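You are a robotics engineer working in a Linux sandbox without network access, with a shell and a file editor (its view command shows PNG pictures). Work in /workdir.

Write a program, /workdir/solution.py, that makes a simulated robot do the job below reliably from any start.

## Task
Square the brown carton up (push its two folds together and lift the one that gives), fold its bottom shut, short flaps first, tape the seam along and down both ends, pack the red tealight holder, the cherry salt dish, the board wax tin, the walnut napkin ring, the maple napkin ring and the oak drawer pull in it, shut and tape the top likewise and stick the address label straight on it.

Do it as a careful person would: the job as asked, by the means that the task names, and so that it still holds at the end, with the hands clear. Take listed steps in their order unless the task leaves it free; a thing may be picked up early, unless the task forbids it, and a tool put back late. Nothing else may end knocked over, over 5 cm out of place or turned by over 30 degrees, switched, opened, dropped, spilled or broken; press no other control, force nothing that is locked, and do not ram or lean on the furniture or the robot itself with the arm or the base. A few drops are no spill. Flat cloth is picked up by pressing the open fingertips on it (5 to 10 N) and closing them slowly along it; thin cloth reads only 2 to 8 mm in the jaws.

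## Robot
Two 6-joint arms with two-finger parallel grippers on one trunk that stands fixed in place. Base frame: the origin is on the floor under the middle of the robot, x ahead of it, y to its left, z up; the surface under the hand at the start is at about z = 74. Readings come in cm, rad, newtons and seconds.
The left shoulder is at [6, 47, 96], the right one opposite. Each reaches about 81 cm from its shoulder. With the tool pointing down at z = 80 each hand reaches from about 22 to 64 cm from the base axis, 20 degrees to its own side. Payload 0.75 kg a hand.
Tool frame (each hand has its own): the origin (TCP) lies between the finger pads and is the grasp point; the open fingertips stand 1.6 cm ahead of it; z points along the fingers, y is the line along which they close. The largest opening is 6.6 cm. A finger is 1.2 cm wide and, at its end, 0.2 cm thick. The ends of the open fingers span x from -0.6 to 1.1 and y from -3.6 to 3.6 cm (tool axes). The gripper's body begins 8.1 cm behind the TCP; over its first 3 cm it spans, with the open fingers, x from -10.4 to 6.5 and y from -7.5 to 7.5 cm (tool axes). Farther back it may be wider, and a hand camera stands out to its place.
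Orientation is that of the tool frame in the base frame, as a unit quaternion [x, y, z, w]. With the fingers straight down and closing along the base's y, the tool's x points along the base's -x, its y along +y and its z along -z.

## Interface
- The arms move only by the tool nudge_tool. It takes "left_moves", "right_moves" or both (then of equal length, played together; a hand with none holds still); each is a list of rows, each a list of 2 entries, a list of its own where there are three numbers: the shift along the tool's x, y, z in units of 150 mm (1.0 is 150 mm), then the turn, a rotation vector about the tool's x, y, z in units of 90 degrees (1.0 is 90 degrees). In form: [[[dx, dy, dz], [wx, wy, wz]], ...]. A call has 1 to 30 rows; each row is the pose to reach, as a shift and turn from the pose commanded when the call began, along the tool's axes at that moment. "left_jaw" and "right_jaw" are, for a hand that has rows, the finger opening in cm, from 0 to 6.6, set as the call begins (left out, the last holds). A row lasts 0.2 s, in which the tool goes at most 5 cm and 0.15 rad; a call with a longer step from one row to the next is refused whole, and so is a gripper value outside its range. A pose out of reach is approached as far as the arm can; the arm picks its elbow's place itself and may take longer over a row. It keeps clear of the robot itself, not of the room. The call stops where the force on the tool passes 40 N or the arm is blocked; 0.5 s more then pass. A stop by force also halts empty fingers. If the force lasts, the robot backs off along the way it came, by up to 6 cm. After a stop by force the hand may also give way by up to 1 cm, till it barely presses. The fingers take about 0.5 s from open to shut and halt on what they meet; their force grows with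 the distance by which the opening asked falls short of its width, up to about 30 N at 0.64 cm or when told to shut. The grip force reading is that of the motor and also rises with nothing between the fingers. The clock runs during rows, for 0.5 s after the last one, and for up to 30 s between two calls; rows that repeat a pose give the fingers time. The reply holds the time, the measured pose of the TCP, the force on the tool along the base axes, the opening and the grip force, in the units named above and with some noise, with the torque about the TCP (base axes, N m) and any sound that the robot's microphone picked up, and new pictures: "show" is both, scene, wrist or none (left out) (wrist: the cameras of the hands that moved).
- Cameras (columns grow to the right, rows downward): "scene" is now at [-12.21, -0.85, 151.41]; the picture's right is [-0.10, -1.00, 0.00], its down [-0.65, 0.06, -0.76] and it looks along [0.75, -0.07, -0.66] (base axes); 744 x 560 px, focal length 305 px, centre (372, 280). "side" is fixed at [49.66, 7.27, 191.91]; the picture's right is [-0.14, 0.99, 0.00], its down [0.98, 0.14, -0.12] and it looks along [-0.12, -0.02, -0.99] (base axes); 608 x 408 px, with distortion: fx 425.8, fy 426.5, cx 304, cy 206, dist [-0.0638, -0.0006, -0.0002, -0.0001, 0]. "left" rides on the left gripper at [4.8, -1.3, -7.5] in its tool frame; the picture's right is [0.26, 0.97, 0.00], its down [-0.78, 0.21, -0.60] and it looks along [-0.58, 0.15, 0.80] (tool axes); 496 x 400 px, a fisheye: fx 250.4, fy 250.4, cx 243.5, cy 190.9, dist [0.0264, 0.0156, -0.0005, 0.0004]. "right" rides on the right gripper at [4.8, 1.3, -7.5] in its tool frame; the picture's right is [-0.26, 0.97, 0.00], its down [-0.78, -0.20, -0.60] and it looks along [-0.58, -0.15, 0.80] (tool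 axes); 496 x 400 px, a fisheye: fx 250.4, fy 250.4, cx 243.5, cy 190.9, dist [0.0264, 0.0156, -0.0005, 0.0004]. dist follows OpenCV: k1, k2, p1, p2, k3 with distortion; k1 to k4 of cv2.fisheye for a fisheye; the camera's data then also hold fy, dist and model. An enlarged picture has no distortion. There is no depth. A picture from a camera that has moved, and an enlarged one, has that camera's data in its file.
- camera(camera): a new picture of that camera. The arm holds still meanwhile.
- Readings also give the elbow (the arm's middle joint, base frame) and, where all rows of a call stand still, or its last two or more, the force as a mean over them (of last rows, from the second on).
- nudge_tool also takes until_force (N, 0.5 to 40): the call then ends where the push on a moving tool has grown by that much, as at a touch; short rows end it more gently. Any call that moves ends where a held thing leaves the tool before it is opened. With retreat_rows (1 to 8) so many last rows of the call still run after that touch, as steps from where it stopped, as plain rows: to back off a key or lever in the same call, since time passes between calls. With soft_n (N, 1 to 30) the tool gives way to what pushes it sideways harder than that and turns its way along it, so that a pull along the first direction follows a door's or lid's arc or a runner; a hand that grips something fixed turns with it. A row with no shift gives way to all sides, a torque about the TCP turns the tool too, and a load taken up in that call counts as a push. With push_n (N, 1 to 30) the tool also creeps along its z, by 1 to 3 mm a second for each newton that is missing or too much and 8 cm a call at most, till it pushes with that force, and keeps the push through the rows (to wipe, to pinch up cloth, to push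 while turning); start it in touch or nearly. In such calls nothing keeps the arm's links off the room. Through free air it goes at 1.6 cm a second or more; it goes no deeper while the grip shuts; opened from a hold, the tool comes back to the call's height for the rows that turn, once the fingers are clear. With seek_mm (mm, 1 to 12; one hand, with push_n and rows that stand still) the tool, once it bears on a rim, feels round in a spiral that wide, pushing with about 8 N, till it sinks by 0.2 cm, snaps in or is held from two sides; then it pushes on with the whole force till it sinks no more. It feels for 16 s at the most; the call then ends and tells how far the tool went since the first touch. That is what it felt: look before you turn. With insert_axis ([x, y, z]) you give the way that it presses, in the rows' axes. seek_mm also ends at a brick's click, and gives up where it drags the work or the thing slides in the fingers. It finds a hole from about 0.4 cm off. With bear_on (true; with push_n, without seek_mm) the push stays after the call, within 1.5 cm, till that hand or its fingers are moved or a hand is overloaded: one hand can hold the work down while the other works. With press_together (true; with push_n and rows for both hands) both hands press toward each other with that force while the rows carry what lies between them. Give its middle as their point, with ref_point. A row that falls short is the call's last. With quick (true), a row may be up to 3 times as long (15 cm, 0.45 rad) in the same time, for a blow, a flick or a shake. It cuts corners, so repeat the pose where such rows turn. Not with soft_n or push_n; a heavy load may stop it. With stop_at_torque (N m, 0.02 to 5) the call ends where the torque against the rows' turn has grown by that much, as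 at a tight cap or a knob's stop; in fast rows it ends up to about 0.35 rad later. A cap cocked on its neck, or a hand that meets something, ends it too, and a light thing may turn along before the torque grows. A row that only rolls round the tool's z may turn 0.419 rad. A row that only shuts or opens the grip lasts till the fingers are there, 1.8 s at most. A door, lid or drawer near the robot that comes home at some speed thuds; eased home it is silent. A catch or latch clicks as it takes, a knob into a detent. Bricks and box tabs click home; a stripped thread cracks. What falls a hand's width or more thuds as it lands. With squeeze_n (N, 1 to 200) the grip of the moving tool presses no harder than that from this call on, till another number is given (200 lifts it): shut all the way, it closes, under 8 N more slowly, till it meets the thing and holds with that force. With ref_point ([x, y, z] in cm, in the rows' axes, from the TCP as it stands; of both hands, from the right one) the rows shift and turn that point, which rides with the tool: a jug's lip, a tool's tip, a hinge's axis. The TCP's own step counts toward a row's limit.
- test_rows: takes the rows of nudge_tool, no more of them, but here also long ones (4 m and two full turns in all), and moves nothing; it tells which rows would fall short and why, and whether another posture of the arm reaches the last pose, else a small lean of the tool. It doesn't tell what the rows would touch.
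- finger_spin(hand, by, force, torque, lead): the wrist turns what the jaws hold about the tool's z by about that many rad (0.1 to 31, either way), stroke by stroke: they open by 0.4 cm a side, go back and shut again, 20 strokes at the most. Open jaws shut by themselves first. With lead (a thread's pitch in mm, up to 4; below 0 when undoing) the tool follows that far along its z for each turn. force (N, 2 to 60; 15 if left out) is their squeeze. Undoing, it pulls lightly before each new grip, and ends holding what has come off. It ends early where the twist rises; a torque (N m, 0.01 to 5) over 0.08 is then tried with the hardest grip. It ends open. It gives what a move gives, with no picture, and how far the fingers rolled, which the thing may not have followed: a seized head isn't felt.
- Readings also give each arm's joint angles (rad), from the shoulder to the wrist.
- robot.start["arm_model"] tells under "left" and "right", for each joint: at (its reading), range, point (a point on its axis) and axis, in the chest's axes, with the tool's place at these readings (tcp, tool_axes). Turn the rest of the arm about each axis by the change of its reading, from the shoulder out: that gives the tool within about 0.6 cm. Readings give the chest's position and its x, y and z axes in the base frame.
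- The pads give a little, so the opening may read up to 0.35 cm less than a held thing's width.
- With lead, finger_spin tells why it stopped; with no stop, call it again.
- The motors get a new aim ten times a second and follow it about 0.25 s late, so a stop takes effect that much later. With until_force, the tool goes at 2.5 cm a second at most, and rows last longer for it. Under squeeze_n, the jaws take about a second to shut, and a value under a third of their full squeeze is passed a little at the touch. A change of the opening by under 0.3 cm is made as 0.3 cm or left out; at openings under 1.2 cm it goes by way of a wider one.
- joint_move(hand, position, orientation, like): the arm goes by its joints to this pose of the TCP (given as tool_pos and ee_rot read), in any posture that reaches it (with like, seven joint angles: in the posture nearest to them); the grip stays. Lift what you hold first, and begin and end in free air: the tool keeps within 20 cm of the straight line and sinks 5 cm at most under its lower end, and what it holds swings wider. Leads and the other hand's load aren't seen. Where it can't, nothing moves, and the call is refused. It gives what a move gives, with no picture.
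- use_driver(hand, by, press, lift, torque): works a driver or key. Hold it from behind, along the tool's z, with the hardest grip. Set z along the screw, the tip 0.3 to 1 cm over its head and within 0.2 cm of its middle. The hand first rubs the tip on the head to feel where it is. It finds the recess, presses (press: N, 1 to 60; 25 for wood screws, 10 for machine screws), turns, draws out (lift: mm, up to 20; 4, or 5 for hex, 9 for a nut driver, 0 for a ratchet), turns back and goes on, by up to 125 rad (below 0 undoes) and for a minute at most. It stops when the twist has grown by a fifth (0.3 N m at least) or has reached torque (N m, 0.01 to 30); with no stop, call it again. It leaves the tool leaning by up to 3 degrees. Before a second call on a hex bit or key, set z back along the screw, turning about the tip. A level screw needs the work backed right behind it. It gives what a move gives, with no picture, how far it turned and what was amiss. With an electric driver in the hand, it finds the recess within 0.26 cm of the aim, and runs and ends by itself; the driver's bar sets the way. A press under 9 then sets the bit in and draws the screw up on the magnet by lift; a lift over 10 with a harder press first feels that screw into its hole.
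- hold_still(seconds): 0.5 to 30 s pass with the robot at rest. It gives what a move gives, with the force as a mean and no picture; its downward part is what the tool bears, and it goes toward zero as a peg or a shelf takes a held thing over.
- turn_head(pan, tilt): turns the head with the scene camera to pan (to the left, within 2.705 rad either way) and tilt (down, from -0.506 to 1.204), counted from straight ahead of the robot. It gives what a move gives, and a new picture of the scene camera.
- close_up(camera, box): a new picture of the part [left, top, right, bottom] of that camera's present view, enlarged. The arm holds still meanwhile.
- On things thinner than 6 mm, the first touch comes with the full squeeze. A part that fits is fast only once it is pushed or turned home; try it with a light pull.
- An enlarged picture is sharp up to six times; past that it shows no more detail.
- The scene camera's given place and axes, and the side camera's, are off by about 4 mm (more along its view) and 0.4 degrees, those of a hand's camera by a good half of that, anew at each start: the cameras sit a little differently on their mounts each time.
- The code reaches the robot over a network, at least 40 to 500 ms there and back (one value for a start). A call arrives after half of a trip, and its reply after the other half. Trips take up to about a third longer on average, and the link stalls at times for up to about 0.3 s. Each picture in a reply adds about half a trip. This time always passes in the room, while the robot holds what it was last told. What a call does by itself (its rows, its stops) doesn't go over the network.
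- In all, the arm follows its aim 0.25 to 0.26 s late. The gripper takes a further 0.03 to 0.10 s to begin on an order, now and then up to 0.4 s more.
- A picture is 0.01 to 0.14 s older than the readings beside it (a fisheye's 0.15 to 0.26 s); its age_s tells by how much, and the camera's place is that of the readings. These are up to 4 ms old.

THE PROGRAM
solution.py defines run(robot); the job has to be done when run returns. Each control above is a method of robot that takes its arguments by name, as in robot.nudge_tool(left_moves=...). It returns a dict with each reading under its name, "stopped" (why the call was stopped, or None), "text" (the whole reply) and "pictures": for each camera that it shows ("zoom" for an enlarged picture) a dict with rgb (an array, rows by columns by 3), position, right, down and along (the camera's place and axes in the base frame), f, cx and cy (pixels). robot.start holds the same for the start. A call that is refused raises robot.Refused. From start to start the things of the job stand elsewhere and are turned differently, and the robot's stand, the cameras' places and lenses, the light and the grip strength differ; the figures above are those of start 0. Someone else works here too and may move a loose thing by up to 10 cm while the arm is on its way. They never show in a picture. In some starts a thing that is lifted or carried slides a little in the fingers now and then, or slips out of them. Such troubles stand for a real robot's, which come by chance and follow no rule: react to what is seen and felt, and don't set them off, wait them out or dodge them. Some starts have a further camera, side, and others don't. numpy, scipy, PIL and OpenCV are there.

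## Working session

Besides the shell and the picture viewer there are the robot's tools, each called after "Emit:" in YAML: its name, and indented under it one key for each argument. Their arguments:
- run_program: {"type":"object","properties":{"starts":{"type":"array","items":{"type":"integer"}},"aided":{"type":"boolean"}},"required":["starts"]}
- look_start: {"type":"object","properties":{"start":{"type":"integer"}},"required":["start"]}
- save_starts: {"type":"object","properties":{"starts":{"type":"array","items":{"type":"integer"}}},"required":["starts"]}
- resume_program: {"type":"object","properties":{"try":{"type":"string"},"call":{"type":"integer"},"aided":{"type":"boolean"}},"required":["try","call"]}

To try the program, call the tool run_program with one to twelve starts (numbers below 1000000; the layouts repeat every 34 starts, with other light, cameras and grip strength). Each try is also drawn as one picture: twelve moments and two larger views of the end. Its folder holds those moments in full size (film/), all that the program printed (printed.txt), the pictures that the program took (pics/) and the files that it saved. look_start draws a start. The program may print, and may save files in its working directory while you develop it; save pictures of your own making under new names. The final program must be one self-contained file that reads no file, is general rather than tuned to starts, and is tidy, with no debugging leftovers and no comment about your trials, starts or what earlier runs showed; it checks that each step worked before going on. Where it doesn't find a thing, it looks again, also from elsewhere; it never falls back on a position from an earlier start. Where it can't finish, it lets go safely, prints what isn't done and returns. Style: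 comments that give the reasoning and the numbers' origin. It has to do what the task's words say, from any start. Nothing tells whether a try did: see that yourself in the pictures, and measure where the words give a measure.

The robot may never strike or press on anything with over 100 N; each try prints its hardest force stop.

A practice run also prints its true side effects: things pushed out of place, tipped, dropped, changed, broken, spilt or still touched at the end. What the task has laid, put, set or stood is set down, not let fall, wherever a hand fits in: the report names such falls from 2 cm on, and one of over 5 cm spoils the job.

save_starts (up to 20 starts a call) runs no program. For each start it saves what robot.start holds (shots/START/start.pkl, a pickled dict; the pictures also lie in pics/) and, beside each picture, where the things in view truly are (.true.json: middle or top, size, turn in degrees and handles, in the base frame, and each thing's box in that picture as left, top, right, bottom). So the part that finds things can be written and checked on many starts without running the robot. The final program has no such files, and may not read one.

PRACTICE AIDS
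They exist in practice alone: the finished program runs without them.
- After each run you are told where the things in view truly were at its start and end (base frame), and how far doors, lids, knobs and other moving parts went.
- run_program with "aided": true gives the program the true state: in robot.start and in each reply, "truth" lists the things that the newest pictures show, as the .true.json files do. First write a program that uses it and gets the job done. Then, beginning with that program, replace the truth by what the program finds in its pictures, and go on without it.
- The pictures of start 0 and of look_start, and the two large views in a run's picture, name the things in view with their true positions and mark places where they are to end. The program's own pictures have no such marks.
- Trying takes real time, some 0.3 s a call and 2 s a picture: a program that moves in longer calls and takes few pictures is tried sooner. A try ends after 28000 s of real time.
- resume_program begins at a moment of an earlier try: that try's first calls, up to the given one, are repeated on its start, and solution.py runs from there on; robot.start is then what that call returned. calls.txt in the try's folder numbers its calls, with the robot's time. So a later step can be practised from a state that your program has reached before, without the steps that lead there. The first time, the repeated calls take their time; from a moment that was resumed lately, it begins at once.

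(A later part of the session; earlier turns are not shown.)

```bash
cd /workdir/dev/p; cat d_bench.py k_job.py dev.py x2.py mk
```

```text
# ---------------------------------------------------------------------------------------------
# The bench: what stands where, and how the arms and the camera really sit
# ---------------------------------------------------------------------------------------------

def hand_points(opening):
    """Points on the outside of a gripper, in its tool frame."""
    points = [(x, side * (opening / 2 + y), z) for side in (1, -1)
              for z, xs, y in ((1.6, (-0.2, 0.9), 0.15), (-1.4, (-1.3, 1.5), 1.5),
                               (-3.2, (-2.1, 2.1), 2.4), (-5, (-2.9, 2.9), 2.8)) for x in xs]
    for xs, ys, zs in (((-3, 3), np.linspace(-7.6, 7.6, 7), (-7.5, -10)),       # the fingers' rail
                       ((4.3, 6.3), (-2.3, 0, 2.3), (-7.3, -9.5)),              # the hand camera
                       ((-6, -9, -11.5), (-2.3, 2.3), (-8.3, -12.5)),           # a block opposite it
                       ((-3.5, 0, 3.5), (-3.5, 0, 3.5), (-14, -17, -20))):      # the wrist
        points += itertools.product(xs, ys, zs)
    return np.array(points, float)


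def swept(poses, opening):
    """The same points for a hand in some poses."""
    return np.concatenate([pose[0] + hand_points(opening) @ pose[1].T for pose in poses])


def read_pose(reading, arm):
    return (vec(*reading[arm.name + '_tool_pos']),
            Rotation.from_quat(reading[arm.name + '_ee_rot']).as_matrix())


def park(arm):
    """Where a hand waits, out of the camera's view of the table."""
    return vec(25, 44 * arm.side, 104), DOWN


class Bench:
    """Knows the table's things and keeps the calibration."""

    # Fingertip x, y (toward the hand's own side) and z, the wrist's lean along x and along that y,
    # and the hand's yaw. Chosen so that the camera sees both tips and each joint's error shows.
    SHOWS = [(24, 37, 88, 15, -20, 20), (33, 29, 87, 25, 25, 0), (42, 38, 87, 30, 25, 0),
             (45, 38, 87, -15, 15, 60), (30, 23, 87, -5, 35, 20), (24, 28, 102, -10, 20, 40),
             (25, 23, 102, 15, 5, 60), (29, 9, 96, 25, 25, 20), (45, 4, 88, -5, 0, 0),
             (27, 1, 88, 15, 35, 10), (29, -14, 88, 15, 30, 10), (27, -10, 102, 15, 30, -10)]
    # How large the errors are expected to be, after the robot's description: see Arm.calibrate
    # and View.remount for their order.
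    ARM_ERRORS = np.r_[rad([1, 0.7, 0.7, 3, 3, 3]), 0.8, 0.8, 0.4, rad([0.3, 0.3])]
    ERRORS = np.r_[ARM_ERRORS, ARM_ERRORS, 0.4, 0.4, 0.6, rad([0.4, 0.4, 0.4])]

    def __init__(self, body):
        self.body = body
        self.errors = np.zeros(28)  # in units of ERRORS
        self.shots, self.touches = [], []
        self.whole = None
        self.goods, self.board, self.gun, self.label = (
            make_goods(), make_board(), make_gun(), make_label())
        self.carton = None
        self.front = self.back = None  # x of the table's front edge and of the standing card

    # ----- looking -----

    def face_table(self):
        self.whole = self.body.call('turn_head', pan=0, tilt=0.8)['pictures']['scene']

    def close_up(self, camera, size, pixels, spare):
        low, high = pixels.min(axis=0), pixels.max(axis=0)
        part = size * np.clip(np.max((high - low + 2 * spare) / size), 1 / 6, 0.99)
        corner = np.clip((low + high - part) / 2, 0, size - 1 - part)
        box = [int(v) for v in np.r_[corner, corner + part]]
        return self.body.call('close_up', camera=camera, box=box)['pictures']['zoom']

    def view(self, points, margin=0):
        """A close-up by the scene camera that shows the points with a margin in cm."""
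        points = np.reshape(points, (-1, 3))
        mount = (self.errors * self.ERRORS)[22:]
        whole = View(self.whole, mount)
        spare = margin * whole.scale(points.mean(axis=0))
        return View(self.close_up('scene', whole.size, whole.project(points), spare), mount)

    def hand_view(self, arm, points, margin=0):
        """Likewise by a hand's camera, a fisheye: its pixels grow with the angle from its axis."""
        start, (p, R) = self.body.start, self.body.pose(arm)
        whole = View(start['pictures'][arm.name]).carried(read_pose(start, arm), (p, R))
        local = (np.reshape(points, (-1, 3)) - whole.position) @ whole.axes.T
        aside = np.linalg.norm(local[:, :2], axis=1, keepdims=True)
        pixels = whole.centre + whole.f * np.arctan2(aside, local[:, 2:]) * local[:, :2] / aside
        spare = margin * whole.f / np.linalg.norm(local.mean(axis=0))
        picture = self.close_up(arm.name, whole.size, pixels, spare)
        return View(picture).carried(read_pose(self.body.reading, arm), (p, R))

    def edges(self, points, margin=0):
        return Edges(self.view(points, margin))

    def retire(self, *arms):
        arms = arms or self.body.arms
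        ways = {arm.name: self.body.arc(arm, park(arm)) for arm in arms if arm.q[4] > 0}
        if ways:
            self.body.move(**ways, step=4.8, twist=0.14)
        for arm in arms:
            if arm.q[4] <= 0:  # only a move by the joints passes safely through the straight wrist
                self.body.swing(arm, park(arm))

    def anchor(self):
        """Parks both hands by absolute moves; the rows of later calls build on these."""
        self.retire()
        for arm in self.body.arms:
            self.body.swing(arm, park(arm))

    def draw_back(self):
        """After a failed step: each hand backs off along its fingers, rises and is parked."""
        for arm in self.body.arms:
            p, R = arm.aim[:2]
            p = p - 3 * R[:, 2]
            if p[2] < 98:
                with suppress(Halted):
                    self.body.go(arm, [(p, R), (vec(*p[:2], 98), R)], step=1.5)
        self.anchor()

    def regain(self):
        """Makes ready for another attempt at a step."""
        self.draw_back()
        if self.carton:
            self.see_carton(reach=4, others=self.carton.variants(), arm=self.body.left)

    def looks(self, points, reach, arm=None):
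        """Pictures and how far to search them: near the points, then as far off as someone may
        have moved a thing. With a free hand, then also with that hand aside and by its camera.
        """
        for reach in (reach, 12.0):
            yield self.edges(points, reach), reach
        if arm:
            self.retire(arm)
            yield self.edges(points, 20), 20.0
            middle = np.reshape(points, (-1, 3)).mean(axis=0)
            outward = unit(level(middle - arm.shoulder))
            pose = level(middle) - 16 * outward + 100 * Z, frame_zx(-Z, -outward)
            self.body.go(arm, self.body.arc(arm, pose), step=4.8, twist=0.14, hold=2,
                         **{arm.name + '_jaw': 6.6})
            edges = Edges(self.hand_view(arm, points, 12))
            self.retire(arm)
            yield edges, 12.0

    def spot(self, thing):
        """Finds a thing again. The hand on its side of the table has to be free."""
        arm = self.body.left if thing.place[1] > 0 else self.body.right
        for edges, reach in self.looks(thing.points(), 3.0, arm):
            place, merit = thing.find(edges, thing.place, (reach, reach))
            log('  spot', thing.name, reach, place.round(1), f'{merit:.2f}')
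            if merit > 0.4:
                thing.place = place
                return
        raise Trouble(f"the {thing.name} can't be seen")

    def spot_ware(self, ware):
        """Likewise for a ware, which stands lower if it is no longer on the board."""
        def on_board():
            return self.board.distance(placed(NONE, *ware.place)) < 0

        self.spot(ware)
        if on_board() != (ware.foot > 0):
            self.spot(self.board)
            ware.foot = BOARD * on_board()
            self.spot(ware)

    def see_carton(self, shape=(), reach=2.0, others=(), arm=None):
        """Finds the carton again, or one of some other guesses, and fits the named state entries."""
        for edges, reach in self.looks(self.carton.panels(), reach, arm):
            turns = range(-8, 9, 4) if reach < 12 else range(-45, 46, 5)
            found = [guess.located(edges, (reach, reach), turns) for guess in (self.carton, *others)]
            if shape:
                found = [guess.refined(edges, [0, 1, 2, *shape], [0.4, 0.4, 1] + [4] * len(shape))
                         for guess in found]
            carton = max(found, key=lambda guess: guess.fit)
            log_seen(carton)
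            if carton.fit > 0.36:
                self.carton = carton
                return edges
        raise Trouble("the carton isn't where or how it should be")

    def survey(self):
        """Finds everything on the table; the hands are out of the way."""
        edges = self.edges([(21, 0, TABLE), (78, 0, TABLE), (45, -66, TABLE), (45, 60, TABLE)])
        self.front, self.back = self.table_front(edges), self.card_front(edges.view)
        for thing, near, reach in ((self.board, (50, 30), (22, 28)), (self.gun, (48, -25), (20, 25)),
                                   (self.label, (52, -45), (22, 22))):
            thing.place = thing.find(edges, vec(*near), reach)[0]
            self.spot(thing)
        edges = self.edges(self.board.at(self.board.spots), 6)
        for ware in self.goods:
            ware.place, merit = ware.find(edges, self.board.place[:2], (16, 16))
            if merit < 0.5:
                self.spot_ware(ware)
        edges = self.edges(block((22, -36, TABLE), (66, 36, TABLE)))
        self.carton = Carton([44, 0, 0] + FLAT).located(edges, (16, 22), range(-180, 180, 3))
        self.see_carton(arm=self.body.left)

    @staticmethod
    def table_front(edges):
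        """The farthest long edge across the view; the deck hides the table nearer than x = 22."""
        shifts = np.arange(22, 34, 0.25)[:, None] * X
        scores = np.max([edges.sweep(line(vec(-lean, -40, TABLE), vec(lean, 40, TABLE)), shifts, 1)
                         for lean in np.arange(-2, 2.1, 0.25)], axis=0)
        return np.max(shifts[scores > 0.7, 0], initial=22.0)

    @staticmethod
    def card_front(view):
        """The nearest wide patch of white behind the carton: the foot of the instruction card."""
        xs, ys = np.arange(50, 76.0), np.arange(-30, 21.0)
        tints = sample(view.tints(), view.project(np.stack(np.meshgrid(xs, ys, TABLE), -1)[:, :, 0]))
        white = np.linalg.norm(tints[..., :2] - (-0.17, 0.26), axis=-1) < 0.12
        return np.min(xs[ndimage.binary_opening(white, np.ones((9, 2))).any(axis=0)], initial=76.0)

    def room(self, points, without=()):
        """The least distance from points (last but one axis) to what is not to be touched."""
        things = [self.board, self.gun, self.label] + self.goods
        gaps = [thing.distance(points) for thing in things if thing not in without]
        gaps.append(np.maximum(points[..., 0] - DECK_FRONT, points[..., 2] - DECK_TOP) - 1)
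        card = self.back + 0.4 * (points[..., 2] - TABLE)  # it leans back, behind the carton
        gaps.append(card - points[..., 0] + 99 * (np.abs(points[..., 1] + 4) > 29))
        gaps.append(points[..., 1] - self.label.place[1] + 15)  # a wall may stand right of the feeder
        return np.min(gaps, axis=(0, -1))

    # ----- calibrating -----

    def calibrate(self):
        """Shows the camera each open hand in twelve poses and fits the errors to what it saw."""
        body = self.body
        for arm in body.arms:
            for x, y, z, ahead, aside, yaw in self.SHOWS:
                R = frame_zy(leaning((X, ahead), (arm.side * Y, aside)), heading(90 + arm.side * yaw))
                pose = tip_at(vec(x, arm.side * y, z), R)
                body.go(arm, body.arc(arm, pose), step=4.8, twist=0.14, hold=1,
                        **{arm.name + '_jaw': 6.6})
                view = self.view(pose[0], 8)
                self.shots.append(FingerShot(view, arm, *body.joints(arm)))
            self.retire(arm)
        for shot in self.shots:
            shot.search(2.8)  # the tips lie up to 2.5 cm from where they are read
        for noise in (15, 5):
            self.adjust(noise)
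        for reach, noise in ((12, 3), (6, 1.5), (3, 1)):
            for shot in self.shots:
                shot.snap(reach)
            self.adjust(noise)
        for arm in body.arms:
            misses = np.concatenate([shot.misses() for shot in self.shots if shot.arm is arm])
            if np.sum(np.abs(misses) < 1) < 200:  # of some 800 outline points
                raise Trouble(f'the {arm.name} fingers could not be made out')
        for shot in self.shots:
            shot.forget_picture()

    def adjust(self, noise=1.0):
        """Least squares over the finger outlines, the touches of the table and the priors."""
        def apply(errors):
            errors = errors * self.ERRORS
            self.body.left.calibrate(errors[:11])
            self.body.right.calibrate(errors[11:22])
            for shot in self.shots:
                shot.view.remount(errors[22:])

        def residuals(errors):
            apply(errors)
            misses = np.concatenate([shot.misses() for shot in self.shots]) / noise
            # Stray marks count little, and about nine neighbouring marks make one measurement.
            misses = np.sign(misses) * np.sqrt(2 * np.log1p(misses ** 2 / 2)) / 3
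            heights = [lowest(*arm.true_pose(q)) + fine[2] - TABLE for arm, q, fine in self.touches]
            return np.r_[misses, np.divide(heights, 0.06), errors]

        self.errors = least_squares(residuals, self.errors, max_nfev=25, ftol=1e-4).x
        apply(self.errors)
        for arm in self.body.arms:
            arm.aim = arm.true_pose(arm.q) + arm.aim[2:]


def lowest(p, R):
    """Height of the shut fingertips' lowest corner."""
    return (p + block((-0.16, -0.14, 1.6), (0.84, 0.14, 1.6)) @ R.T)[:, 2].min()


def steps(bench):
    turning, folding, taping = Turning(bench), Folding(bench), Taping(bench)

    def seal():
        folding.shut()
        taping.run()

    return [('square', Squaring(bench).run), ('stand', turning.stand_on_top_flaps), ('tape1', seal),
            ('over', turning.turn_over), ('spread', folding.spread_long_flaps),
            ('pack', Packing(bench).run), ('tape2', seal), ('home', taping.slide_home), ('label', Labelling(bench).run)]


# ================================ development only ================================
import pickle, glob, time, os
from PIL import Image
np.set_printoptions(precision=2, suppress=True, linewidth=200)
def log(*a):
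    with open('log.txt', 'a') as f: print(*a, file=f)
FARS = [-3.3, -4.2, -5.0]
class Dev:
    far = -3.3; n = 0; seen = {}; truth = {}; body = None
_call = Body.call
def call(self, control, **k):
    Dev.body = self
    r = _call(self, control, **k); Dev.n += 1
    if r.get('truth'): Dev.truth = {t['name']: t for t in r['truth']}; Dev.seen.update(Dev.truth)
    if r.get('stopped'): log(f'  [{Dev.n}] stopped:', r['stopped'][:160])
    for l in r['text'].splitlines():
        if 'out of reach' in l: log(f'  [{Dev.n}]', l[:200])
    if r.get('pictures'):
        with open('pics.pkl', 'ab') as f:
            pickle.dump(dict(n=Dev.n, reading={k: v for k, v in self.reading.items() if k not in ('pictures', 'text', 'truth', 'arm_model')}, truth=dict(Dev.seen), now=list(Dev.truth)), f)
    return r
Body.call = call
def st(tag='', hands='lr', tr=None):
    b = Dev.body; f = lambda v: ','.join(f'{x:.1f}' for x in v); o = f'[{Dev.n}] {tag}'
    for arm in b.arms:
        if arm.name[0] in hands: o += f' | {arm.name[0]} tip={f(b.tip(arm))} e={f(b.lag(arm))} F={",".join("%.0f" % x for x in b.reading[arm.name + "_force"])} w={b.opening(arm)}'
    log(o + (' | ' + trs(tr) if tr else ''))
def trs(keys='all'):
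    o = []
    for n, t in Dev.truth.items():
        if n == 'brown carton': o.insert(0, f'C {t["centre"]} yaw {t["yaw"]:.0f} tilt {t["tilt"]}')
        elif 'now' in t: o.append(''.join(w[0] for w in n[13:].replace(" flap", "").replace("bottom", "B").replace("top", "T").split()) + f'={t["now"]:.0f}')
    return ' '.join(sorted(x for x in o if keys == 'all' or x[0] == 'C' or x[:2] in keys.split()))
def save(job, tag):
    st0 = job.body.start; job.body.start = {k: v for k, v in st0.items() if k != 'arm_model'}
    rb = job.body.robot; rd = job.body.reading; job.body.robot = None; job.body.reading = {k: v for k, v in rd.items() if k not in ('pictures', 'arm_model')}
    def flat(o, memo={}): return o
    import copyreg, io
    class P(pickle.Pickler):
        def reducer_override(s, o):
            if type(o).__name__ in CLASSES and not isinstance(o, type): return (eval, (f"__import__('types').SimpleNamespace(cls_='{type(o).__name__}')",), o.__dict__)
            return NotImplemented
    with open(f'ck_{tag}.pkl', 'wb') as f: P(f).dump((job, Dev.n, Dev.seen))
    job.body.robot = rb; job.body.reading = rd; log(f'== {tag} at call {Dev.n}')
CLASSES = ('Body', 'Arm', 'Bench', 'Carton', 'Thing', 'FingerShot', 'View')
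def revive(o, memo):
    if id(o) in memo: return memo[id(o)]
    if hasattr(o, 'cls_'):
        n = memo[id(o)] = object.__new__(globals()[o.cls_]); n.__dict__.update({k: revive(v, memo) for k, v in o.__dict__.items() if k != 'cls_'}); return n
    if type(o) in (list, tuple): return type(o)(revive(v, memo) for v in o)
    if type(o) is dict: return {k: revive(v, memo) for k, v in o.items()}
    return o
def restore(robot, run, tag):
    """run: glob of run folders; the checkpoint whose truth is nearest to robot.start's is taken"""
    now = {t['name']: t for t in robot.start.get('truth') or []}; best = []
    for f in sorted(glob.glob(f'/workdir/runs/{run}*/ck_{tag}.pkl')):
        raw, n, seen = pickle.load(open(f, 'rb')); rd = raw.body.reading
        d = sum(np.abs(np.subtract(t['centre'], seen[k]['centre'])).sum() for k, t in now.items() if k in seen and 'centre' in t)
        d += sum(np.abs(np.subtract(rd[k], robot.start[k])).sum() for k in ('left_tool_pos', 'right_tool_pos') if k in robot.start)
        best.append((round(d, 1), -len(best), f, raw, n, seen))
    d, _, f, raw, Dev.n, Dev.seen = min(best, key=lambda b: b[:2]); log('restored', f, d)
    Dev.start = int(f.split('start')[-1].split('/')[0].split('_')[0])
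    job = revive(raw, {}); job.body.robot = robot; Dev.body = job.body
    return job
_plan = Body.plan
def plan(self, ways, *a):
    rows = _plan(self, ways, *a); Dev.rows = [{arm.name: r[arm] for arm in r} for r in rows]; return rows
Body.plan = plan
_move = Body.move
def move(self, *a, **k):
    try: _move(self, *a, **k)
    finally:
        with open('moves.pkl', 'ab') as f:
            pickle.dump(dict(n=Dev.n, rows=getattr(Dev, 'rows', None), hold=k.get('hold', 0), tag=getattr(Dev, 'tag', ''), zero={a.name: a.errors for a in self.arms}, load={a.name: a.load for a in self.arms},
                             reading={k: v for k, v in self.reading.items() if k not in ('pictures', 'text', 'truth', 'arm_model')}), f)
Body.move = move
def ctruth():
    t = Dev.seen['brown carton']; return vec(*t['centre'][:2], t['yaw'])
def log_seen(c):
    t = Dev.seen.get('brown carton', {}); log(f'  [{Dev.n}] seen', c.state[:4].round(1), c.state[4:8].round(), f'fit {c.fit:.2f}', trs())
def log_fold(job, tag):
    l, r = job.corners(); t = Dev.seen['brown carton']
    log(f'  [{Dev.n}] {tag}: h {l[2]-74:.2f},{r[2]-74:.2f} span {np.linalg.norm(r-l):.2f}', f"lw {Dev.seen['brown carton left wall']['now']:.0f}/{t['tilt']:.0f} yaw {t['yaw']:.0f}")

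def cpose():
    """true carton: tube middle, e, n (standing only)"""
    c = Dev.seen['brown carton']; a = rad(c['yaw']); u = vec(np.cos(a), np.sin(a), 0); e = u if u[0] > 0 else -u
    b = Dev.truth.get('brown carton back wall')
    if b is not None and 'brown carton' in Dev.truth: m = (vec(*c['centre']) + vec(*b['centre'])) / 2
    else: m = vec(*c['centre']) + 8.17 * left_of(u) * (1 if c['centre'][2] > 83 else -1)
    return m, e, left_of(e)
def cstr():
    m, e, n = cpose(); return f'C {m[0]:.1f},{m[1]:.1f},{m[2]-74:.1f} y{azimuth(e):.0f} t{Dev.seen["brown carton"]["tilt"]:.0f} w{Dev.seen["brown carton left wall"]["now"]:.0f}'
def fstr(end=None):
    if end is None: end = 'bottom' if Dev.seen['brown carton']['centre'][2] > 83 else 'top'
    return end[0] + ' ' + ' '.join(f'{w[0]}{Dev.truth.get(f"brown carton {w} {end} flap", {}).get("now", np.nan):.0f}' for w in ('left', 'right', 'front', 'back'))
def f1(v): return ','.join(f'{x:.1f}' for x in v)
def log_hand(step, tag, *arms):
    b = step.body
    log(f'  [{Dev.n}] {tag}:', *[f'{a.name[0]} lag {f1(b.lag(a))} w {b.opening(a)} |' for a in arms], cstr())
def log_flaps(step, tag):
    b = step.body; log(f'  [{Dev.n}] {tag}:', fstr(), '| lag', *[f1(b.lag(a)) for a in b.arms], cstr())
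def log_gun(step, tag):
    b = step.body; g = Dev.seen['red tape gun']; C = vec(*g['centre']); H = vec(*g['handles'][0]); u = unit(C - H)
    p, R = b.pose(b.right); w = unit(np.cross(u, R[:, 1])); a = turn(w, 10.25) @ u; r = C + 14 * a + 5.1 * np.cross(w, a)
    m, e, n = cpose(); top = m + 5.2 * Z; d = r - top; v = p + R @ b.right.push_at - top
    log(f'  [{Dev.n}] {tag}: roller {d@e:.1f},{d@n:.1f},{d[2]:.1f} rigid {v@e:.1f},{v@n:.1f},{v[2]:.1f} p{deg(np.arctan2(-a[2], a@e)):.0f} lean {deg(np.arcsin(a@n)):.0f} lag {f1(b.lag(b.right))} w {b.opening(b.right)}', ','.join(b.heard), fstr()[-7:], cstr()[:-7])
def log_goods(step):
    m, e, n = cpose()
    log('    ', *[f"{k.split()[-2][:4]}({d@e:.1f},{d@n:.1f},{t['foot_top_z'][0]-74:.1f})t{t['tilt']:.0f}" for w in step.bench.goods for k in [w.name] if k in Dev.seen for t in [Dev.seen[k]] for d in [vec(*t['centre']) - m] if np.linalg.norm(d) < 13], cstr())
def log_label(step, tag):
    t = Dev.seen['address label']; m, e, n = cpose(); d = vec(*t['centre']) - m - 5.2 * Z; b = step.body
    log(f'  [{Dev.n}] {tag}: label {d@e:.1f},{d@n:.1f},{d[2]:.1f} yaw {wrap(t["yaw"]-azimuth(e)-90,180):.0f} tilt {t["tilt"]} lag {f1(b.lag(b.right))} w {b.opening(b.right)}', cstr())
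def log_seen(c):
    log(f'  [{Dev.n}] seen', f1(c.state[:4]), c.state[4:8].round().astype(int), f'fit {c.fit:.2f} |', cstr(), fstr())
def drive(robot, first=None, last=None, run='*', tries=3):
    """runs the steps from `first` (restored from the checkpoint before it) to `last`"""
    import traceback
    try:
        if first is None:
            bench = Bench(Body(robot)); Dev.body = bench.body
            bench.anchor(); bench.face_table(); bench.calibrate(); bench.survey()
            d = dict(front=float(bench.front), back=float(bench.back), **{t.name: [round(float(v), 2) for v in t.place] for t in [bench.gun, bench.board, bench.label] + bench.goods})
            open('places.txt', 'w').write(repr(d)); save(bench, 'seen'); todo = steps(bench)
        else:
            names = ['seen'] + [n for n, _ in steps(Bench(Body.__new__(Body).blank()))]
            i = names.index(first); bench = restore(robot, run, names[i - 1]); todo = steps(bench)[i - 1:]
        if last == 'seen': return bench
        for name, f in todo:
            Dev.tag = name
            for attempt in range(tries):
                try:
                    Dev.far = -3.3 if attempt else FARS[(int(bench.gun.place[0] * 100) + (name == 'tape2')) % len(FARS)]
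                    if attempt: bench.regain()
                    f(); break
                except Trouble as t:
                    log('RETRY', f'[{Dev.n}]', t, [f.name for f in traceback.extract_tb(t.__traceback__)][1:6]); st('x'); log(cstr(), fstr())
                    if attempt == tries - 1: raise
            save(bench, name)
            if name == last: break
        return bench
    except Trouble as t:
        log('TROUBLE', f'[{Dev.n}]', t, [f.name for f in traceback.extract_tb(t.__traceback__)][1:5]); st('x'); log(cstr(), fstr())
    except Exception: log(traceback.format_exc())
def blank(self): self.arms = (None, None); return self
Body.blank = blank

def log_shot(step, tag, arm, points, margin):
    log_view(step, tag, step.bench.view(points, margin) if arm is None else step.bench.hand_view(arm, points, margin))
def log_view(step, tag, v):
    with open('views.pkl', 'ab') as f:
        pickle.dump(dict(n=Dev.n, tag=tag, step=Dev.tag, rgb=v.rgb.astype(np.uint8), position=v.position, right=v.axes[0], down=v.axes[1], along=v.axes[2], f=v.f, cx=v.centre[0], cy=v.centre[1], truth=dict(Dev.seen),
                         carton=(step.carton.state, step.carton.height), places={t.name: t.place for t in step.bench.goods + [step.bench.gun, step.bench.label]}, poses=[step.body.pose(a) for a in step.body.arms]), f)
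def _safe(f):
    def g(*a, **k):
        try: return f(*a, **k)
        except Exception as x: log('  logfail', f.__name__, repr(x)); return ''
    return g
for _n in [n for n in globals() if n.startswith('log_') or n in ('cstr', 'fstr', 'st')]: globals()[_n] = _safe(globals()[_n])
def run(robot): drive(robot)
#!/bin/bash
cd /workdir/dev/p; cat "$@" > /workdir/solution.py; date
```

```bash
cd /workdir/dev/p; cat h_tape.py i_pack.py
```

```text
# ---------------------------------------------------------------------------------------------
# Taping
# ---------------------------------------------------------------------------------------------

def gun_axes(pitch, e):
    """The gun's own x, y and z when it stands over a line along e, its head down by the pitch."""
    x = e * np.cos(rad(pitch)) - Z * np.sin(rad(pitch))
    y = e * np.sin(rad(pitch)) + Z * np.cos(rad(pitch))
    return np.column_stack([x, y, np.cross(x, y)])


class Taping(Step):
    # In the gun's frame (see make_gun): the roller's middle, the grip close behind the head, where
    # the weight twists it least, and the middle of the gun's 0.42 kg.
    ROLLER, GRIP, WEIGHT = vec(10.6, -6, 2.9), vec(-9.1, -2.6, 2.3), vec(-1.9, -1, 2.4)
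    # Tool axes in the gun's frame. Slanted toward the head, the fingers let the wrist follow all
    # pitches. Upright, they keep the hand off the deck wherever the gun lies.
    HELD, SLIDING = frame_zy(leaning((-X, 30)), -Y), DOWN
    GIVE = 0.095  # N m that the pads take for each degree that the gun twists between them
    HULL = np.concatenate([lathed((5.3, 0.5), (5.3, 5.3)), lathed((1.22, 0.3), (1.22, 5.4)) + level(ROLLER),
                           block((-7, -5.4, 0), (0.6, 2, 0)), block((10, -6.6, 0), (10.9, -5.4, 0))])
    # What the scene camera sees of the standing gun: the roll, the roller and the tape between them.
    MARKS = np.concatenate([circle(5.3 * Z, 5.4, -140, 140, 24), circle(5.3 * Z, 3.75, count=24),
                            circle(0.5 * Z, 5.4, -130, -50, 8), circle(vec(10.6, -6, 5.4), 1.22, count=12),
                            line((4.8, 2.5, 5.3), (9.5, -6.6, 5.3), 1)[3:],
                            line((11.6, -6.7, 0.5), (11.6, -6.7, 5.3), 1)])

    def __init__(self, bench):
        super().__init__(bench)
        self.held, self.grip = self.HELD, self.GRIP  # how the gun really sits in the jaws
        self.aside = 0.0  # by how much the roller is aimed left of the seam, to end up on it
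        self.home = None  # where the gun lay when the hand first took it

    def holding(self, roller, axes, force=NONE):
        """The hand's pose for a place of the roller, the gun's axes and a push on the roller."""
        lever = axes @ (self.ROLLER - self.grip)
        twist = np.cross(lever, force) @ axes[:, 2] / 100 / self.GIVE
        return roller - lever, turn(axes[:, 2], -twist) @ axes @ self.held, force

    def at_handle(self, place, held):
        return placed(self.GRIP, *place), about_z(rad(place[2])) @ held

    def way_up(self, place):
        """Lifted flat, the gun would swing in the jaws; so its head stays down till it stands."""
        lying, roller = about_z(rad(place[2])), level(placed(self.ROLLER, *place))
        swing = spin_of(gun_axes(65, lying[:, 0]) @ lying.T)
        way = [self.at_handle(place, self.HELD)]
        for share in np.linspace(0.1, 1, 10):
            axes = spin(swing * share) @ lying
            height = np.interp(share, [0, 0.2, 0.5, 1], [0, 0.6, 0.8, 8]) - ((self.HULL - self.ROLLER) @ axes[2]).min()
            way.append((roller + (TABLE + height) * Z + axes @ (self.GRIP - self.ROLLER), axes @ self.HELD))
        return way

    def lifting_place(self):
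        """The nearest place at which the hand clears the deck and the wrist can stand the gun up."""
        bench, gun = self.bench, self.bench.gun

        def room(place):
            points = gun.points(place)[::4]
            return min(bench.room(points, without=[gun]), self.carton.distance(points).min())

        changes = sorted(itertools.product(range(-12, 13), range(-8, 13, 2), range(-24, 25, 8)),
                         key=lambda change: np.hypot(*change[:2]) + abs(change[2]) / 5)
        tight = min(room(gun.place) - 0.2, 1)
        for change in np.array(changes):
            way = self.way_up(gun.place + change)
            way = [raised(way[0], by) for by in (14, 10, 6, 3)] + way
            spare = change.any()  # for the error of the slide
            # With the standing gun over 62 cm from its axis, the shoulder stalls.
            if (np.linalg.norm(level(gun.at(self.ROLLER, gun.place + change) - self.right.shoulder)) < 62 - spare and
                    self.right.ease(*way) > 4 + 2 * spare and
                    bench.room(swept(way, 5), without=[gun]) > 0.6 * spare and
                    all(room(gun.place + change * share) > tight for share in (0.33, 0.67, 1))):
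                log('  gun', gun.place.round(1), change)
                return gun.place + change
        raise Trouble('there is no room to stand the tape gun up')

    def grip_gun(self, held):
        body, right, gun = self.body, self.right, self.bench.gun
        seen = None
        while seen is None or np.abs(gun.place - seen)[:2].max() > 1.5:
            seen = gun.place
            self.fly(right, raised(self.at_handle(seen, held), 14), right_jaw=5)
            self.bench.spot(gun)
        pose = self.at_handle(gun.place, held)
        self.fly(right, raised(pose, 14), right_jaw=5)
        body.go(right, [raised(pose, 8), raised(pose, 4.5), pose], step=1.5)
        body.jaws(right, 0, rows=6, squeeze_n=200)
        log_hand(self, 'gun gripped', right)
        if not self.holds_gun():
            self.let_gun_go()
            raise Trouble("the fingers missed the gun's handle")
        if self.home is None:
            self.home = gun.place

    def holds_gun(self):
        return 1.5 < self.body.opening(self.right) < 3.2  # the handle is 2.2 cm wide in the pads

    def let_gun_go(self):
        self.right.load, self.right.push_at = [], TIP
        self.body.jaws(self.right, 5)
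        self.rise(14, self.right)

    def slide_gun(self, goal, slack=0.5):
        """Slides the gun over the table to a place, unless it lies within slack cm of it."""
        gun = self.bench.gun
        if np.abs(gun.points(goal) - gun.points()).max() < slack:
            return
        self.grip_gun(self.SLIDING)
        change = np.r_[(goal - gun.place)[:2], wrap(goal[2] - gun.place[2])]
        try:
            way = [self.at_handle(gun.place + change * share, self.SLIDING) for share in np.linspace(0, 1, 6)]
            rubbing = -2 * unit(way[-1][0] - way[0][0])
            self.body.go(self.right, [pose + (rubbing,) for pose in way[1:]] + way[-1:], step=0.8, twist=0.04)
            gun.place = goal
        finally:
            self.let_gun_go()
        log_hand(self, f'gun slid {goal.round(1)} {Dev.seen["red tape gun"]["centre"]}', self.right)

    def take_gun(self):
        self.grip_gun(self.HELD)
        self.held, self.grip, self.aside = self.HELD, self.GRIP, 0.0
        self.right.load = [(-0.42 * 9.81 * Z, self.HELD.T @ (self.WEIGHT - self.GRIP))]
        self.right.push_at = self.HELD.T @ (self.ROLLER - self.GRIP)
        self.body.go(self.right, self.way_up(self.bench.gun.place), step=1.5, twist=0.07)
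        log_gun(self, 'stands')

    def return_gun(self):
        """From wherever it is: up, over to its place and down the way it came."""
        body, right, gun = self.body, self.right, self.bench.gun
        if not right.load:
            return
        way = self.way_up(gun.place)
        p, R = right.aim[:2]
        roller = p + R @ right.push_at
        try:
            if not self.holds_gun():
                gun.place = vec(*p[:2], gun.place[2])
                raise Trouble('the tape gun has slipped out of the fingers')
            if self.carton.distance(roller) < 8:
                body.shift(right, (self.carton.top[2] + 7 - roller[2]) * Z, step=1.5)
                self.away()
            body.go(right, [raised(way[-1], 6), way[-1]], step=2, twist=0.07)
            body.go(right, way[::-1], step=1.5, twist=0.07)
        finally:
            self.let_gun_go()

    def measure_gun(self):
        """The gun's weight tilts it in the jaws, by up to 10 degrees or 3 cm at the roller."""
        p, R = self.body.pose(self.right)
        axes = R @ self.HELD.T

        def strokes(slip):  # a rotation vector in degrees, and a shift along the handle
            return p + slip[3] * axes[:, 0] + (self.MARKS - self.GRIP) @ (axes @ spin(rad(slip[:3]))).T

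        def merit(slip, blur=4):
            return edges.agreement(strokes(slip), blur).mean() - 0.02 * slip[3] ** 2

        edges = self.bench.edges(strokes(np.zeros(4)), 5)
        slip = max((vec(0, tilt, twist, 0) for tilt in range(-12, 15, 2) for twist in range(-4, 5, 2)), key=merit)
        for blur, share in ((4, 1), (1, 0.3)):
            slip, fit = climb(lambda trial: merit(trial, blur), slip, share * vec(2, 1, 1, 0.3), 3)
        log('  gun in hand', slip.round(1), f'{fit:.2f}')
        if fit < 0.3:
            raise Trouble("the tape gun doesn't sit right in the fingers")
        self.held, self.grip = spin(rad(slip[:3])).T @ self.HELD, self.GRIP - slip[3] * X
        self.right.push_at = self.held.T @ (self.ROLLER - self.grip)

    def roll(self, *spots, step=0.7, twist=0.05):
        """Takes the roller through spots: along the seam, up from the top, pitch, push along, push up.

        Tape sticks to the seam only within about a cm of it, so each call corrects the next.
        """
        carton = self.carton
        self.body.heard = []
        # A push from the near wall twists the gun to the right in the jaws, by 0.12 cm for each N.
        self.body.go(self.right, [
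            self.holding(carton.top + along * carton.e + up * Z + (self.aside - 0.12 * min(push, 0)) * carton.n,
                         gun_axes(pitch, carton.e), push * carton.e + push_up * Z)
            for along, up, pitch, push, push_up in spots], step=step, twist=twist)
        p, R = self.body.pose(self.right)
        off = (p + R @ self.right.push_at - carton.top) @ carton.n + 0.12 * min(spots[-1][3], 0)
        self.aside = np.clip(self.aside - 0.6 * off, -1.2, 1.2)
        log_gun(self, str(spots[-1]))

    def hold_aside(self):
        """The left hand leaves the seam to the gun and presses near the long wall instead."""
        carton, body = self.carton, self.body
        p, R, _ = self.left.aim
        body.go(self.left, [(p + 1.5 * Z, R), (p + 5 * Z - carton.e + 2 * carton.n, R),
                            (p + 6 * Z + 10 * carton.n, R)], step=2)
        R = frame_zx(leaning((carton.n, 38)), -carton.n)
        spot = carton.top + 6.5 * carton.n
        self.fly(self.left, tip_at(spot + 5 * Z + 2.5 * carton.n, R), left_jaw=0)
        body.go(self.left, [tip_at(spot + 1.5 * Z, R), tip_at(spot + 0.2 * Z, R, 18 * Z)], step=1)

    def lay_strip(self):
        """Up the far wall, along the seam and down the near wall, with the roller lifted at the edges."""
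        carton, body = self.carton, self.body
        wall, top = LENGTH / 2 + CARD + 1.25, 1.35  # the roller's middle when it touches them
        body.go(self.right, [self.holding(carton.top + along * carton.e + aside * carton.n + 4 * Z,
                                          gun_axes(pitch, carton.e))
                             for along, aside, pitch in ((16, -16, 75), (17, -4, 87))], step=2.5, twist=0.06)
        self.measure_gun()
        FAR = Dev.far
        self.roll((17, 3, 88, 0, 0), (wall + 1.5, FAR, 92, 0, 0), step=2)
        self.roll((wall, FAR, 103, 0, 0))
        self.roll((wall, FAR, 103, 7, 0))
        self.roll((wall, -1.3, 103, 7, 0))
        self.roll((wall, -1.3, 100, 0, 0), (wall + 0.5, 0.5, 97, 0, 0), (wall - 0.5, 2.6, 95, 0, 0), (8.3, 2.6, 90, 0, 0))
        self.roll((8.3, top, 90, 0, 8))
        self.roll((6.5, top, 88, 0, 8))
        self.hold_aside()
        self.roll((1.5, top, 83, 0, 8))
        self.roll((-4, top, 77, 0, 8))
        self.roll((-9.2, top, 72, 0, 8))
        self.roll((-9.2, top, 72, 0, 0), (-9.5, 2.6, 68, 0, 0), (-14, 2.3, 50, 0, 0))
        self.roll((-14, -2, 35, 0, 0), (-wall, -2, 35, 0, 0))
        self.roll((-wall, -2, 35, -6, 0))
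        self.roll((-wall, -5, 35, -6, 0), step=0.4)
        # Drawn 10 cm away from where it last stuck, the tape parts at the blade.
        self.roll((-wall, -4.9, 35, 0, 0), (-wall - 2, -4, 45, 0, 0))
        self.roll((-16, 0, 65, 0, 0), (-16, 7, 75, 0, 0), step=2, twist=0.08)
        self.away()

    def away(self):
        carton = self.carton
        self.body.go(self.right, self.holding(carton.top - 12 * carton.e - 20 * carton.n + 8 * Z,
                                              gun_axes(70, carton.e)), step=2)
        log_gun(self, 'away')

    def redness(self, view, points):
        """How much redder the band at each of some points is than the card on both sides of it."""
        def band(first, last):
            across = points[:, None] + np.linspace(first, last, 7)[:, None] * self.carton.n
            return sample(view.tints(), view.project(across))[..., 0].mean(axis=1)

        return band(-1.5, 1.5) - np.maximum(band(3.3, 4.5), band(-4.5, -3.3))

    def inspect(self):
        """Looks for the tape on the seam and on both ends; only a hand's camera sees the far one."""
        self.bench.retire(self.right)
        scene = self.bench.see_carton().view
        carton = self.carton
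        e, n = carton.e, carton.n
        end, down = (LENGTH / 2 + CARD) * e, vec(1.3, 3.2, 5)[:, None] * Z
        pose = carton.top + end + 5.6 * e - 3 * n + 3 * Z, frame_zx(0.4 * n - 0.9 * Z, e)
        beside = pose[0] - 10 * n + 4 * Z, pose[1]
        self.fly(self.right, beside, right_jaw=6.6)
        self.body.go(self.right, pose, hold=1)
        behind = self.bench.hand_view(self.right, carton.top + end - 3 * Z, 6)
        self.body.go(self.right, beside)
        self.bench.retire(self.right)
        # The tape is redder than card by 0.13 or more on the shaded walls, by 0.05 or more on top.
        parts = {'the far end': self.redness(behind, carton.top + end - down) - 0.07,
                 'the seam': self.redness(scene, carton.top + np.linspace(-10.4, 10.4, 12)[:, None] * e) - 0.025,
                 'the near end': self.redness(scene, carton.top - end - down) - 0.07}
        log('  tape', *[(100 * v).round().astype(int) for v in parts.values()])
        log_view(self, 'far leg', behind); log_view(self, 'taped', scene)
        parts['the far end'] = parts['the far end'][:2]; parts['the near end'] = parts['the near end'][:2]
        bare = [part for part, spare in parts.items() if spare.min() < 0]
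        if bare:
            raise Trouble('tape is missing on ' + ' and '.join(bare))

    def run(self):
        """Tapes the flaps that the left hand holds shut."""
        self.bench.spot(self.bench.gun)
        try:
            self.slide_gun(self.lifting_place())
            self.take_gun()
            self.lay_strip()
            self.rise(3, self.left)
            self.body.shift(self.left, 11 * Z + 6 * self.carton.n)
            self.bench.retire(self.left)
        finally:
            self.return_gun()
        self.inspect()

    def slide_home(self):
        self.bench.spot(self.bench.gun)
        self.slide_gun(self.home, 2)
        self.bench.retire(self.right)


# ---------------------------------------------------------------------------------------------
# Packing
# ---------------------------------------------------------------------------------------------

class Packing(Step):
    # For each ware: its place along and across the carton, and how far the fingers point toward
    # the far end there. The short flaps have to swing down between the wares and the end walls,
    # so a ware stands either within 5.5 cm of the middle or against a wall; the tin is low enough.
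    SLOTS = [(-1, 2.9, 12), (1.5, -2.9, 16), (-7, 2.9, -20),
             (8.56, 2.9, 27), (8.56, -2.9, 27), (-8.7, -2.9, -27)]
    GRIP = 1.9  # height over a ware's foot at which the pads take it
    ROLL = 18   # the hand leans away from the nearer long wall, or its rail would meet that

    def __init__(self, bench):
        super().__init__(bench)
        self.waiting = list(bench.goods)

    @staticmethod
    def gripping(point, e, along, lean, roll=0):
        """Fingers that close across e. At an end wall, the hand's block is on the other side."""
        R = turn(e, roll) @ turn(left_of(e), -lean) @ frame_zx(-Z, e if along > 3 else -e)
        return point - 0.7 * R[:, 2], R

    def grasp(self, ware, slot):
        """The hand's pose at a ware: with room for it on its way down and up, and little to turn.

        If it has to lean otherwise than at the slot, the ware will be set down tilted by that much.
        """
        bench, (along, _, lean) = self.bench, slot
        without = [bench.board, ware] + [thing for thing in bench.goods if thing not in self.waiting]
        options = []
        for yaw, more in itertools.product(np.arange(0, 360, ware.period or 10), (0, -9, 9, 18)):
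            if abs(lean) + more > 32:  # the block would come too near the table
                continue
            yaw += ware.place[2]
            pose = self.gripping(ware.at(self.GRIP * Z), heading(yaw), along, lean + more * np.sign(lean))
            way = [pose] + [self.left.within_reach(raised(pose, by)) for by in (4, 8, 13, 18)]
            hand = swept(way, 6.6)
            room = min(bench.room(hand, without), self.carton.distance(hand).min(), 1.2)
            merit = 2 * room + min(self.left.ease(*way), 10) / 2 - 0.06 * abs(more)
            options.append((merit - 0.003 * abs(wrap(yaw - self.carton.yaw)), pose))
        return max(options, key=lambda option: option[0])[1]

    def pick(self, ware, slot):
        """The pose in which the hand has got hold of the ware, or None."""
        body, left = self.body, self.left
        self.fly(left, raised(self.grasp(ware, slot), 15), left_jaw=6.6)
        seen = ware.place
        self.bench.spot_ware(ware)
        pose = self.grasp(ware, slot)
        if np.abs(ware.place - seen)[:2].max() > 1:
            return None
        self.fly(left, raised(pose, 15))
        body.go(left, [raised(pose, 8), raised(pose, 3.7)], step=2.5)
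        # A last look, by the hand's camera: someone may have moved the ware just now.
        edges = Edges(self.bench.hand_view(left, ware.points(), 3))
        fit = ware.traced(edges, ware.place, ((8, 0.4), (3, 0.2), (1, 0.1)))[1]
        log(f'  last look {ware.name} {fit:.2f}')
        if fit > 0.3:
            body.go(left, pose, step=1)
            body.jaws(left, 0, rows=6, squeeze_n=20)
            log_hand(self, ware.name, left)
            if self.holds(ware):
                return pose
            body.jaws(left, 6.6)
        body.go(left, raised(pose, 15), step=2)
        return None

    def holds(self, ware):
        """The pads give, so the opening reads up to 0.35 cm less than the ware's width."""
        return abs(self.body.opening(self.left) + 0.2 - np.ptp(ware.solid[:, 0])) < 0.5

    def put(self, slot):
        body, left, carton = self.body, self.left, self.carton
        along, across, lean = slot
        width, middle = body.opening(left), level(carton.centre) + TABLE * Z
        # The ware comes down on its lower rim, onto the short flaps or the long ones between them.
        height = CARD * (2 if abs(along) > 1 else 1.5) + self.GRIP + 0.45 * width * np.sin(rad(self.ROLL)) + 0.1
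        pose = self.gripping(middle + along * carton.e + across * carton.n + height * Z, carton.e,
                             along, lean, self.ROLL * np.sign(across))
        short = pose[0] - np.sign(along) * (abs(along) > 8) * carton.e, pose[1]  # 1 cm off the end wall
        above = self.gripping(middle + 0.6 * along * carton.e + 0.5 * across * carton.n + 22 * Z,
                              carton.e, along, lean / 2, -8)
        self.fly(left, above)
        body.go(left, [raised(short, 9), raised(short, 2)], step=2)
        body.go(left, [raised(short, 0.5), raised(pose, 0.3), pose], step=0.7)
        log_hand(self, 'in', left)
        body.jaws(left, min(6.6, width + 0.8))
        return [raised(pose, 2), raised(short, 4), raised(short, 9), above]

    def pack(self, ware, slot):
        body, left = self.body, self.left
        pose = next(filter(None, (self.pick(ware, slot) for _ in range(6))), None)
        if pose is None:
            raise Trouble(f"the {ware.name} couldn't be picked up")
        try:
            body.go(left, raised(pose, 18.5), step=3)
            way_out = self.put(slot)
        except Halted:
            self.put_back(ware, pose)
            raise
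        self.waiting.remove(ware)
        body.go(left, way_out, step=2)
        log_goods(self)

    def put_back(self, ware, pose):
        """After a stop the ware goes back to where it stood, unless it has slipped out."""
        body, left = self.body, self.left
        p, R = left.aim[:2]
        if self.holds(ware):
            with suppress(Halted):
                body.go(left, (vec(*p[:2], pose[0][2] + 18.5), R), step=1.5)
                self.fly(left, raised(pose, 18.5))
                body.go(left, [raised(pose, 3), raised(pose, 0.3)], step=1.5)
            body.jaws(left, 6.6)
        elif np.all(np.abs(self.carton.axes[:2] @ (p - self.carton.centre)) < (LENGTH / 2, WIDTH / 2)):
            self.waiting.remove(ware)  # it fell into the carton
        else:
            ware.place = vec(*p[:2], 0)

    def run(self):
        for ware, slot in zip(self.bench.goods, self.SLOTS):
            if ware in self.waiting:
                self.pack(ware, slot)
        self.bench.retire(self.left)
        self.bench.see_carton(shape=[4, 5, 6, 7], arm=self.left)
```

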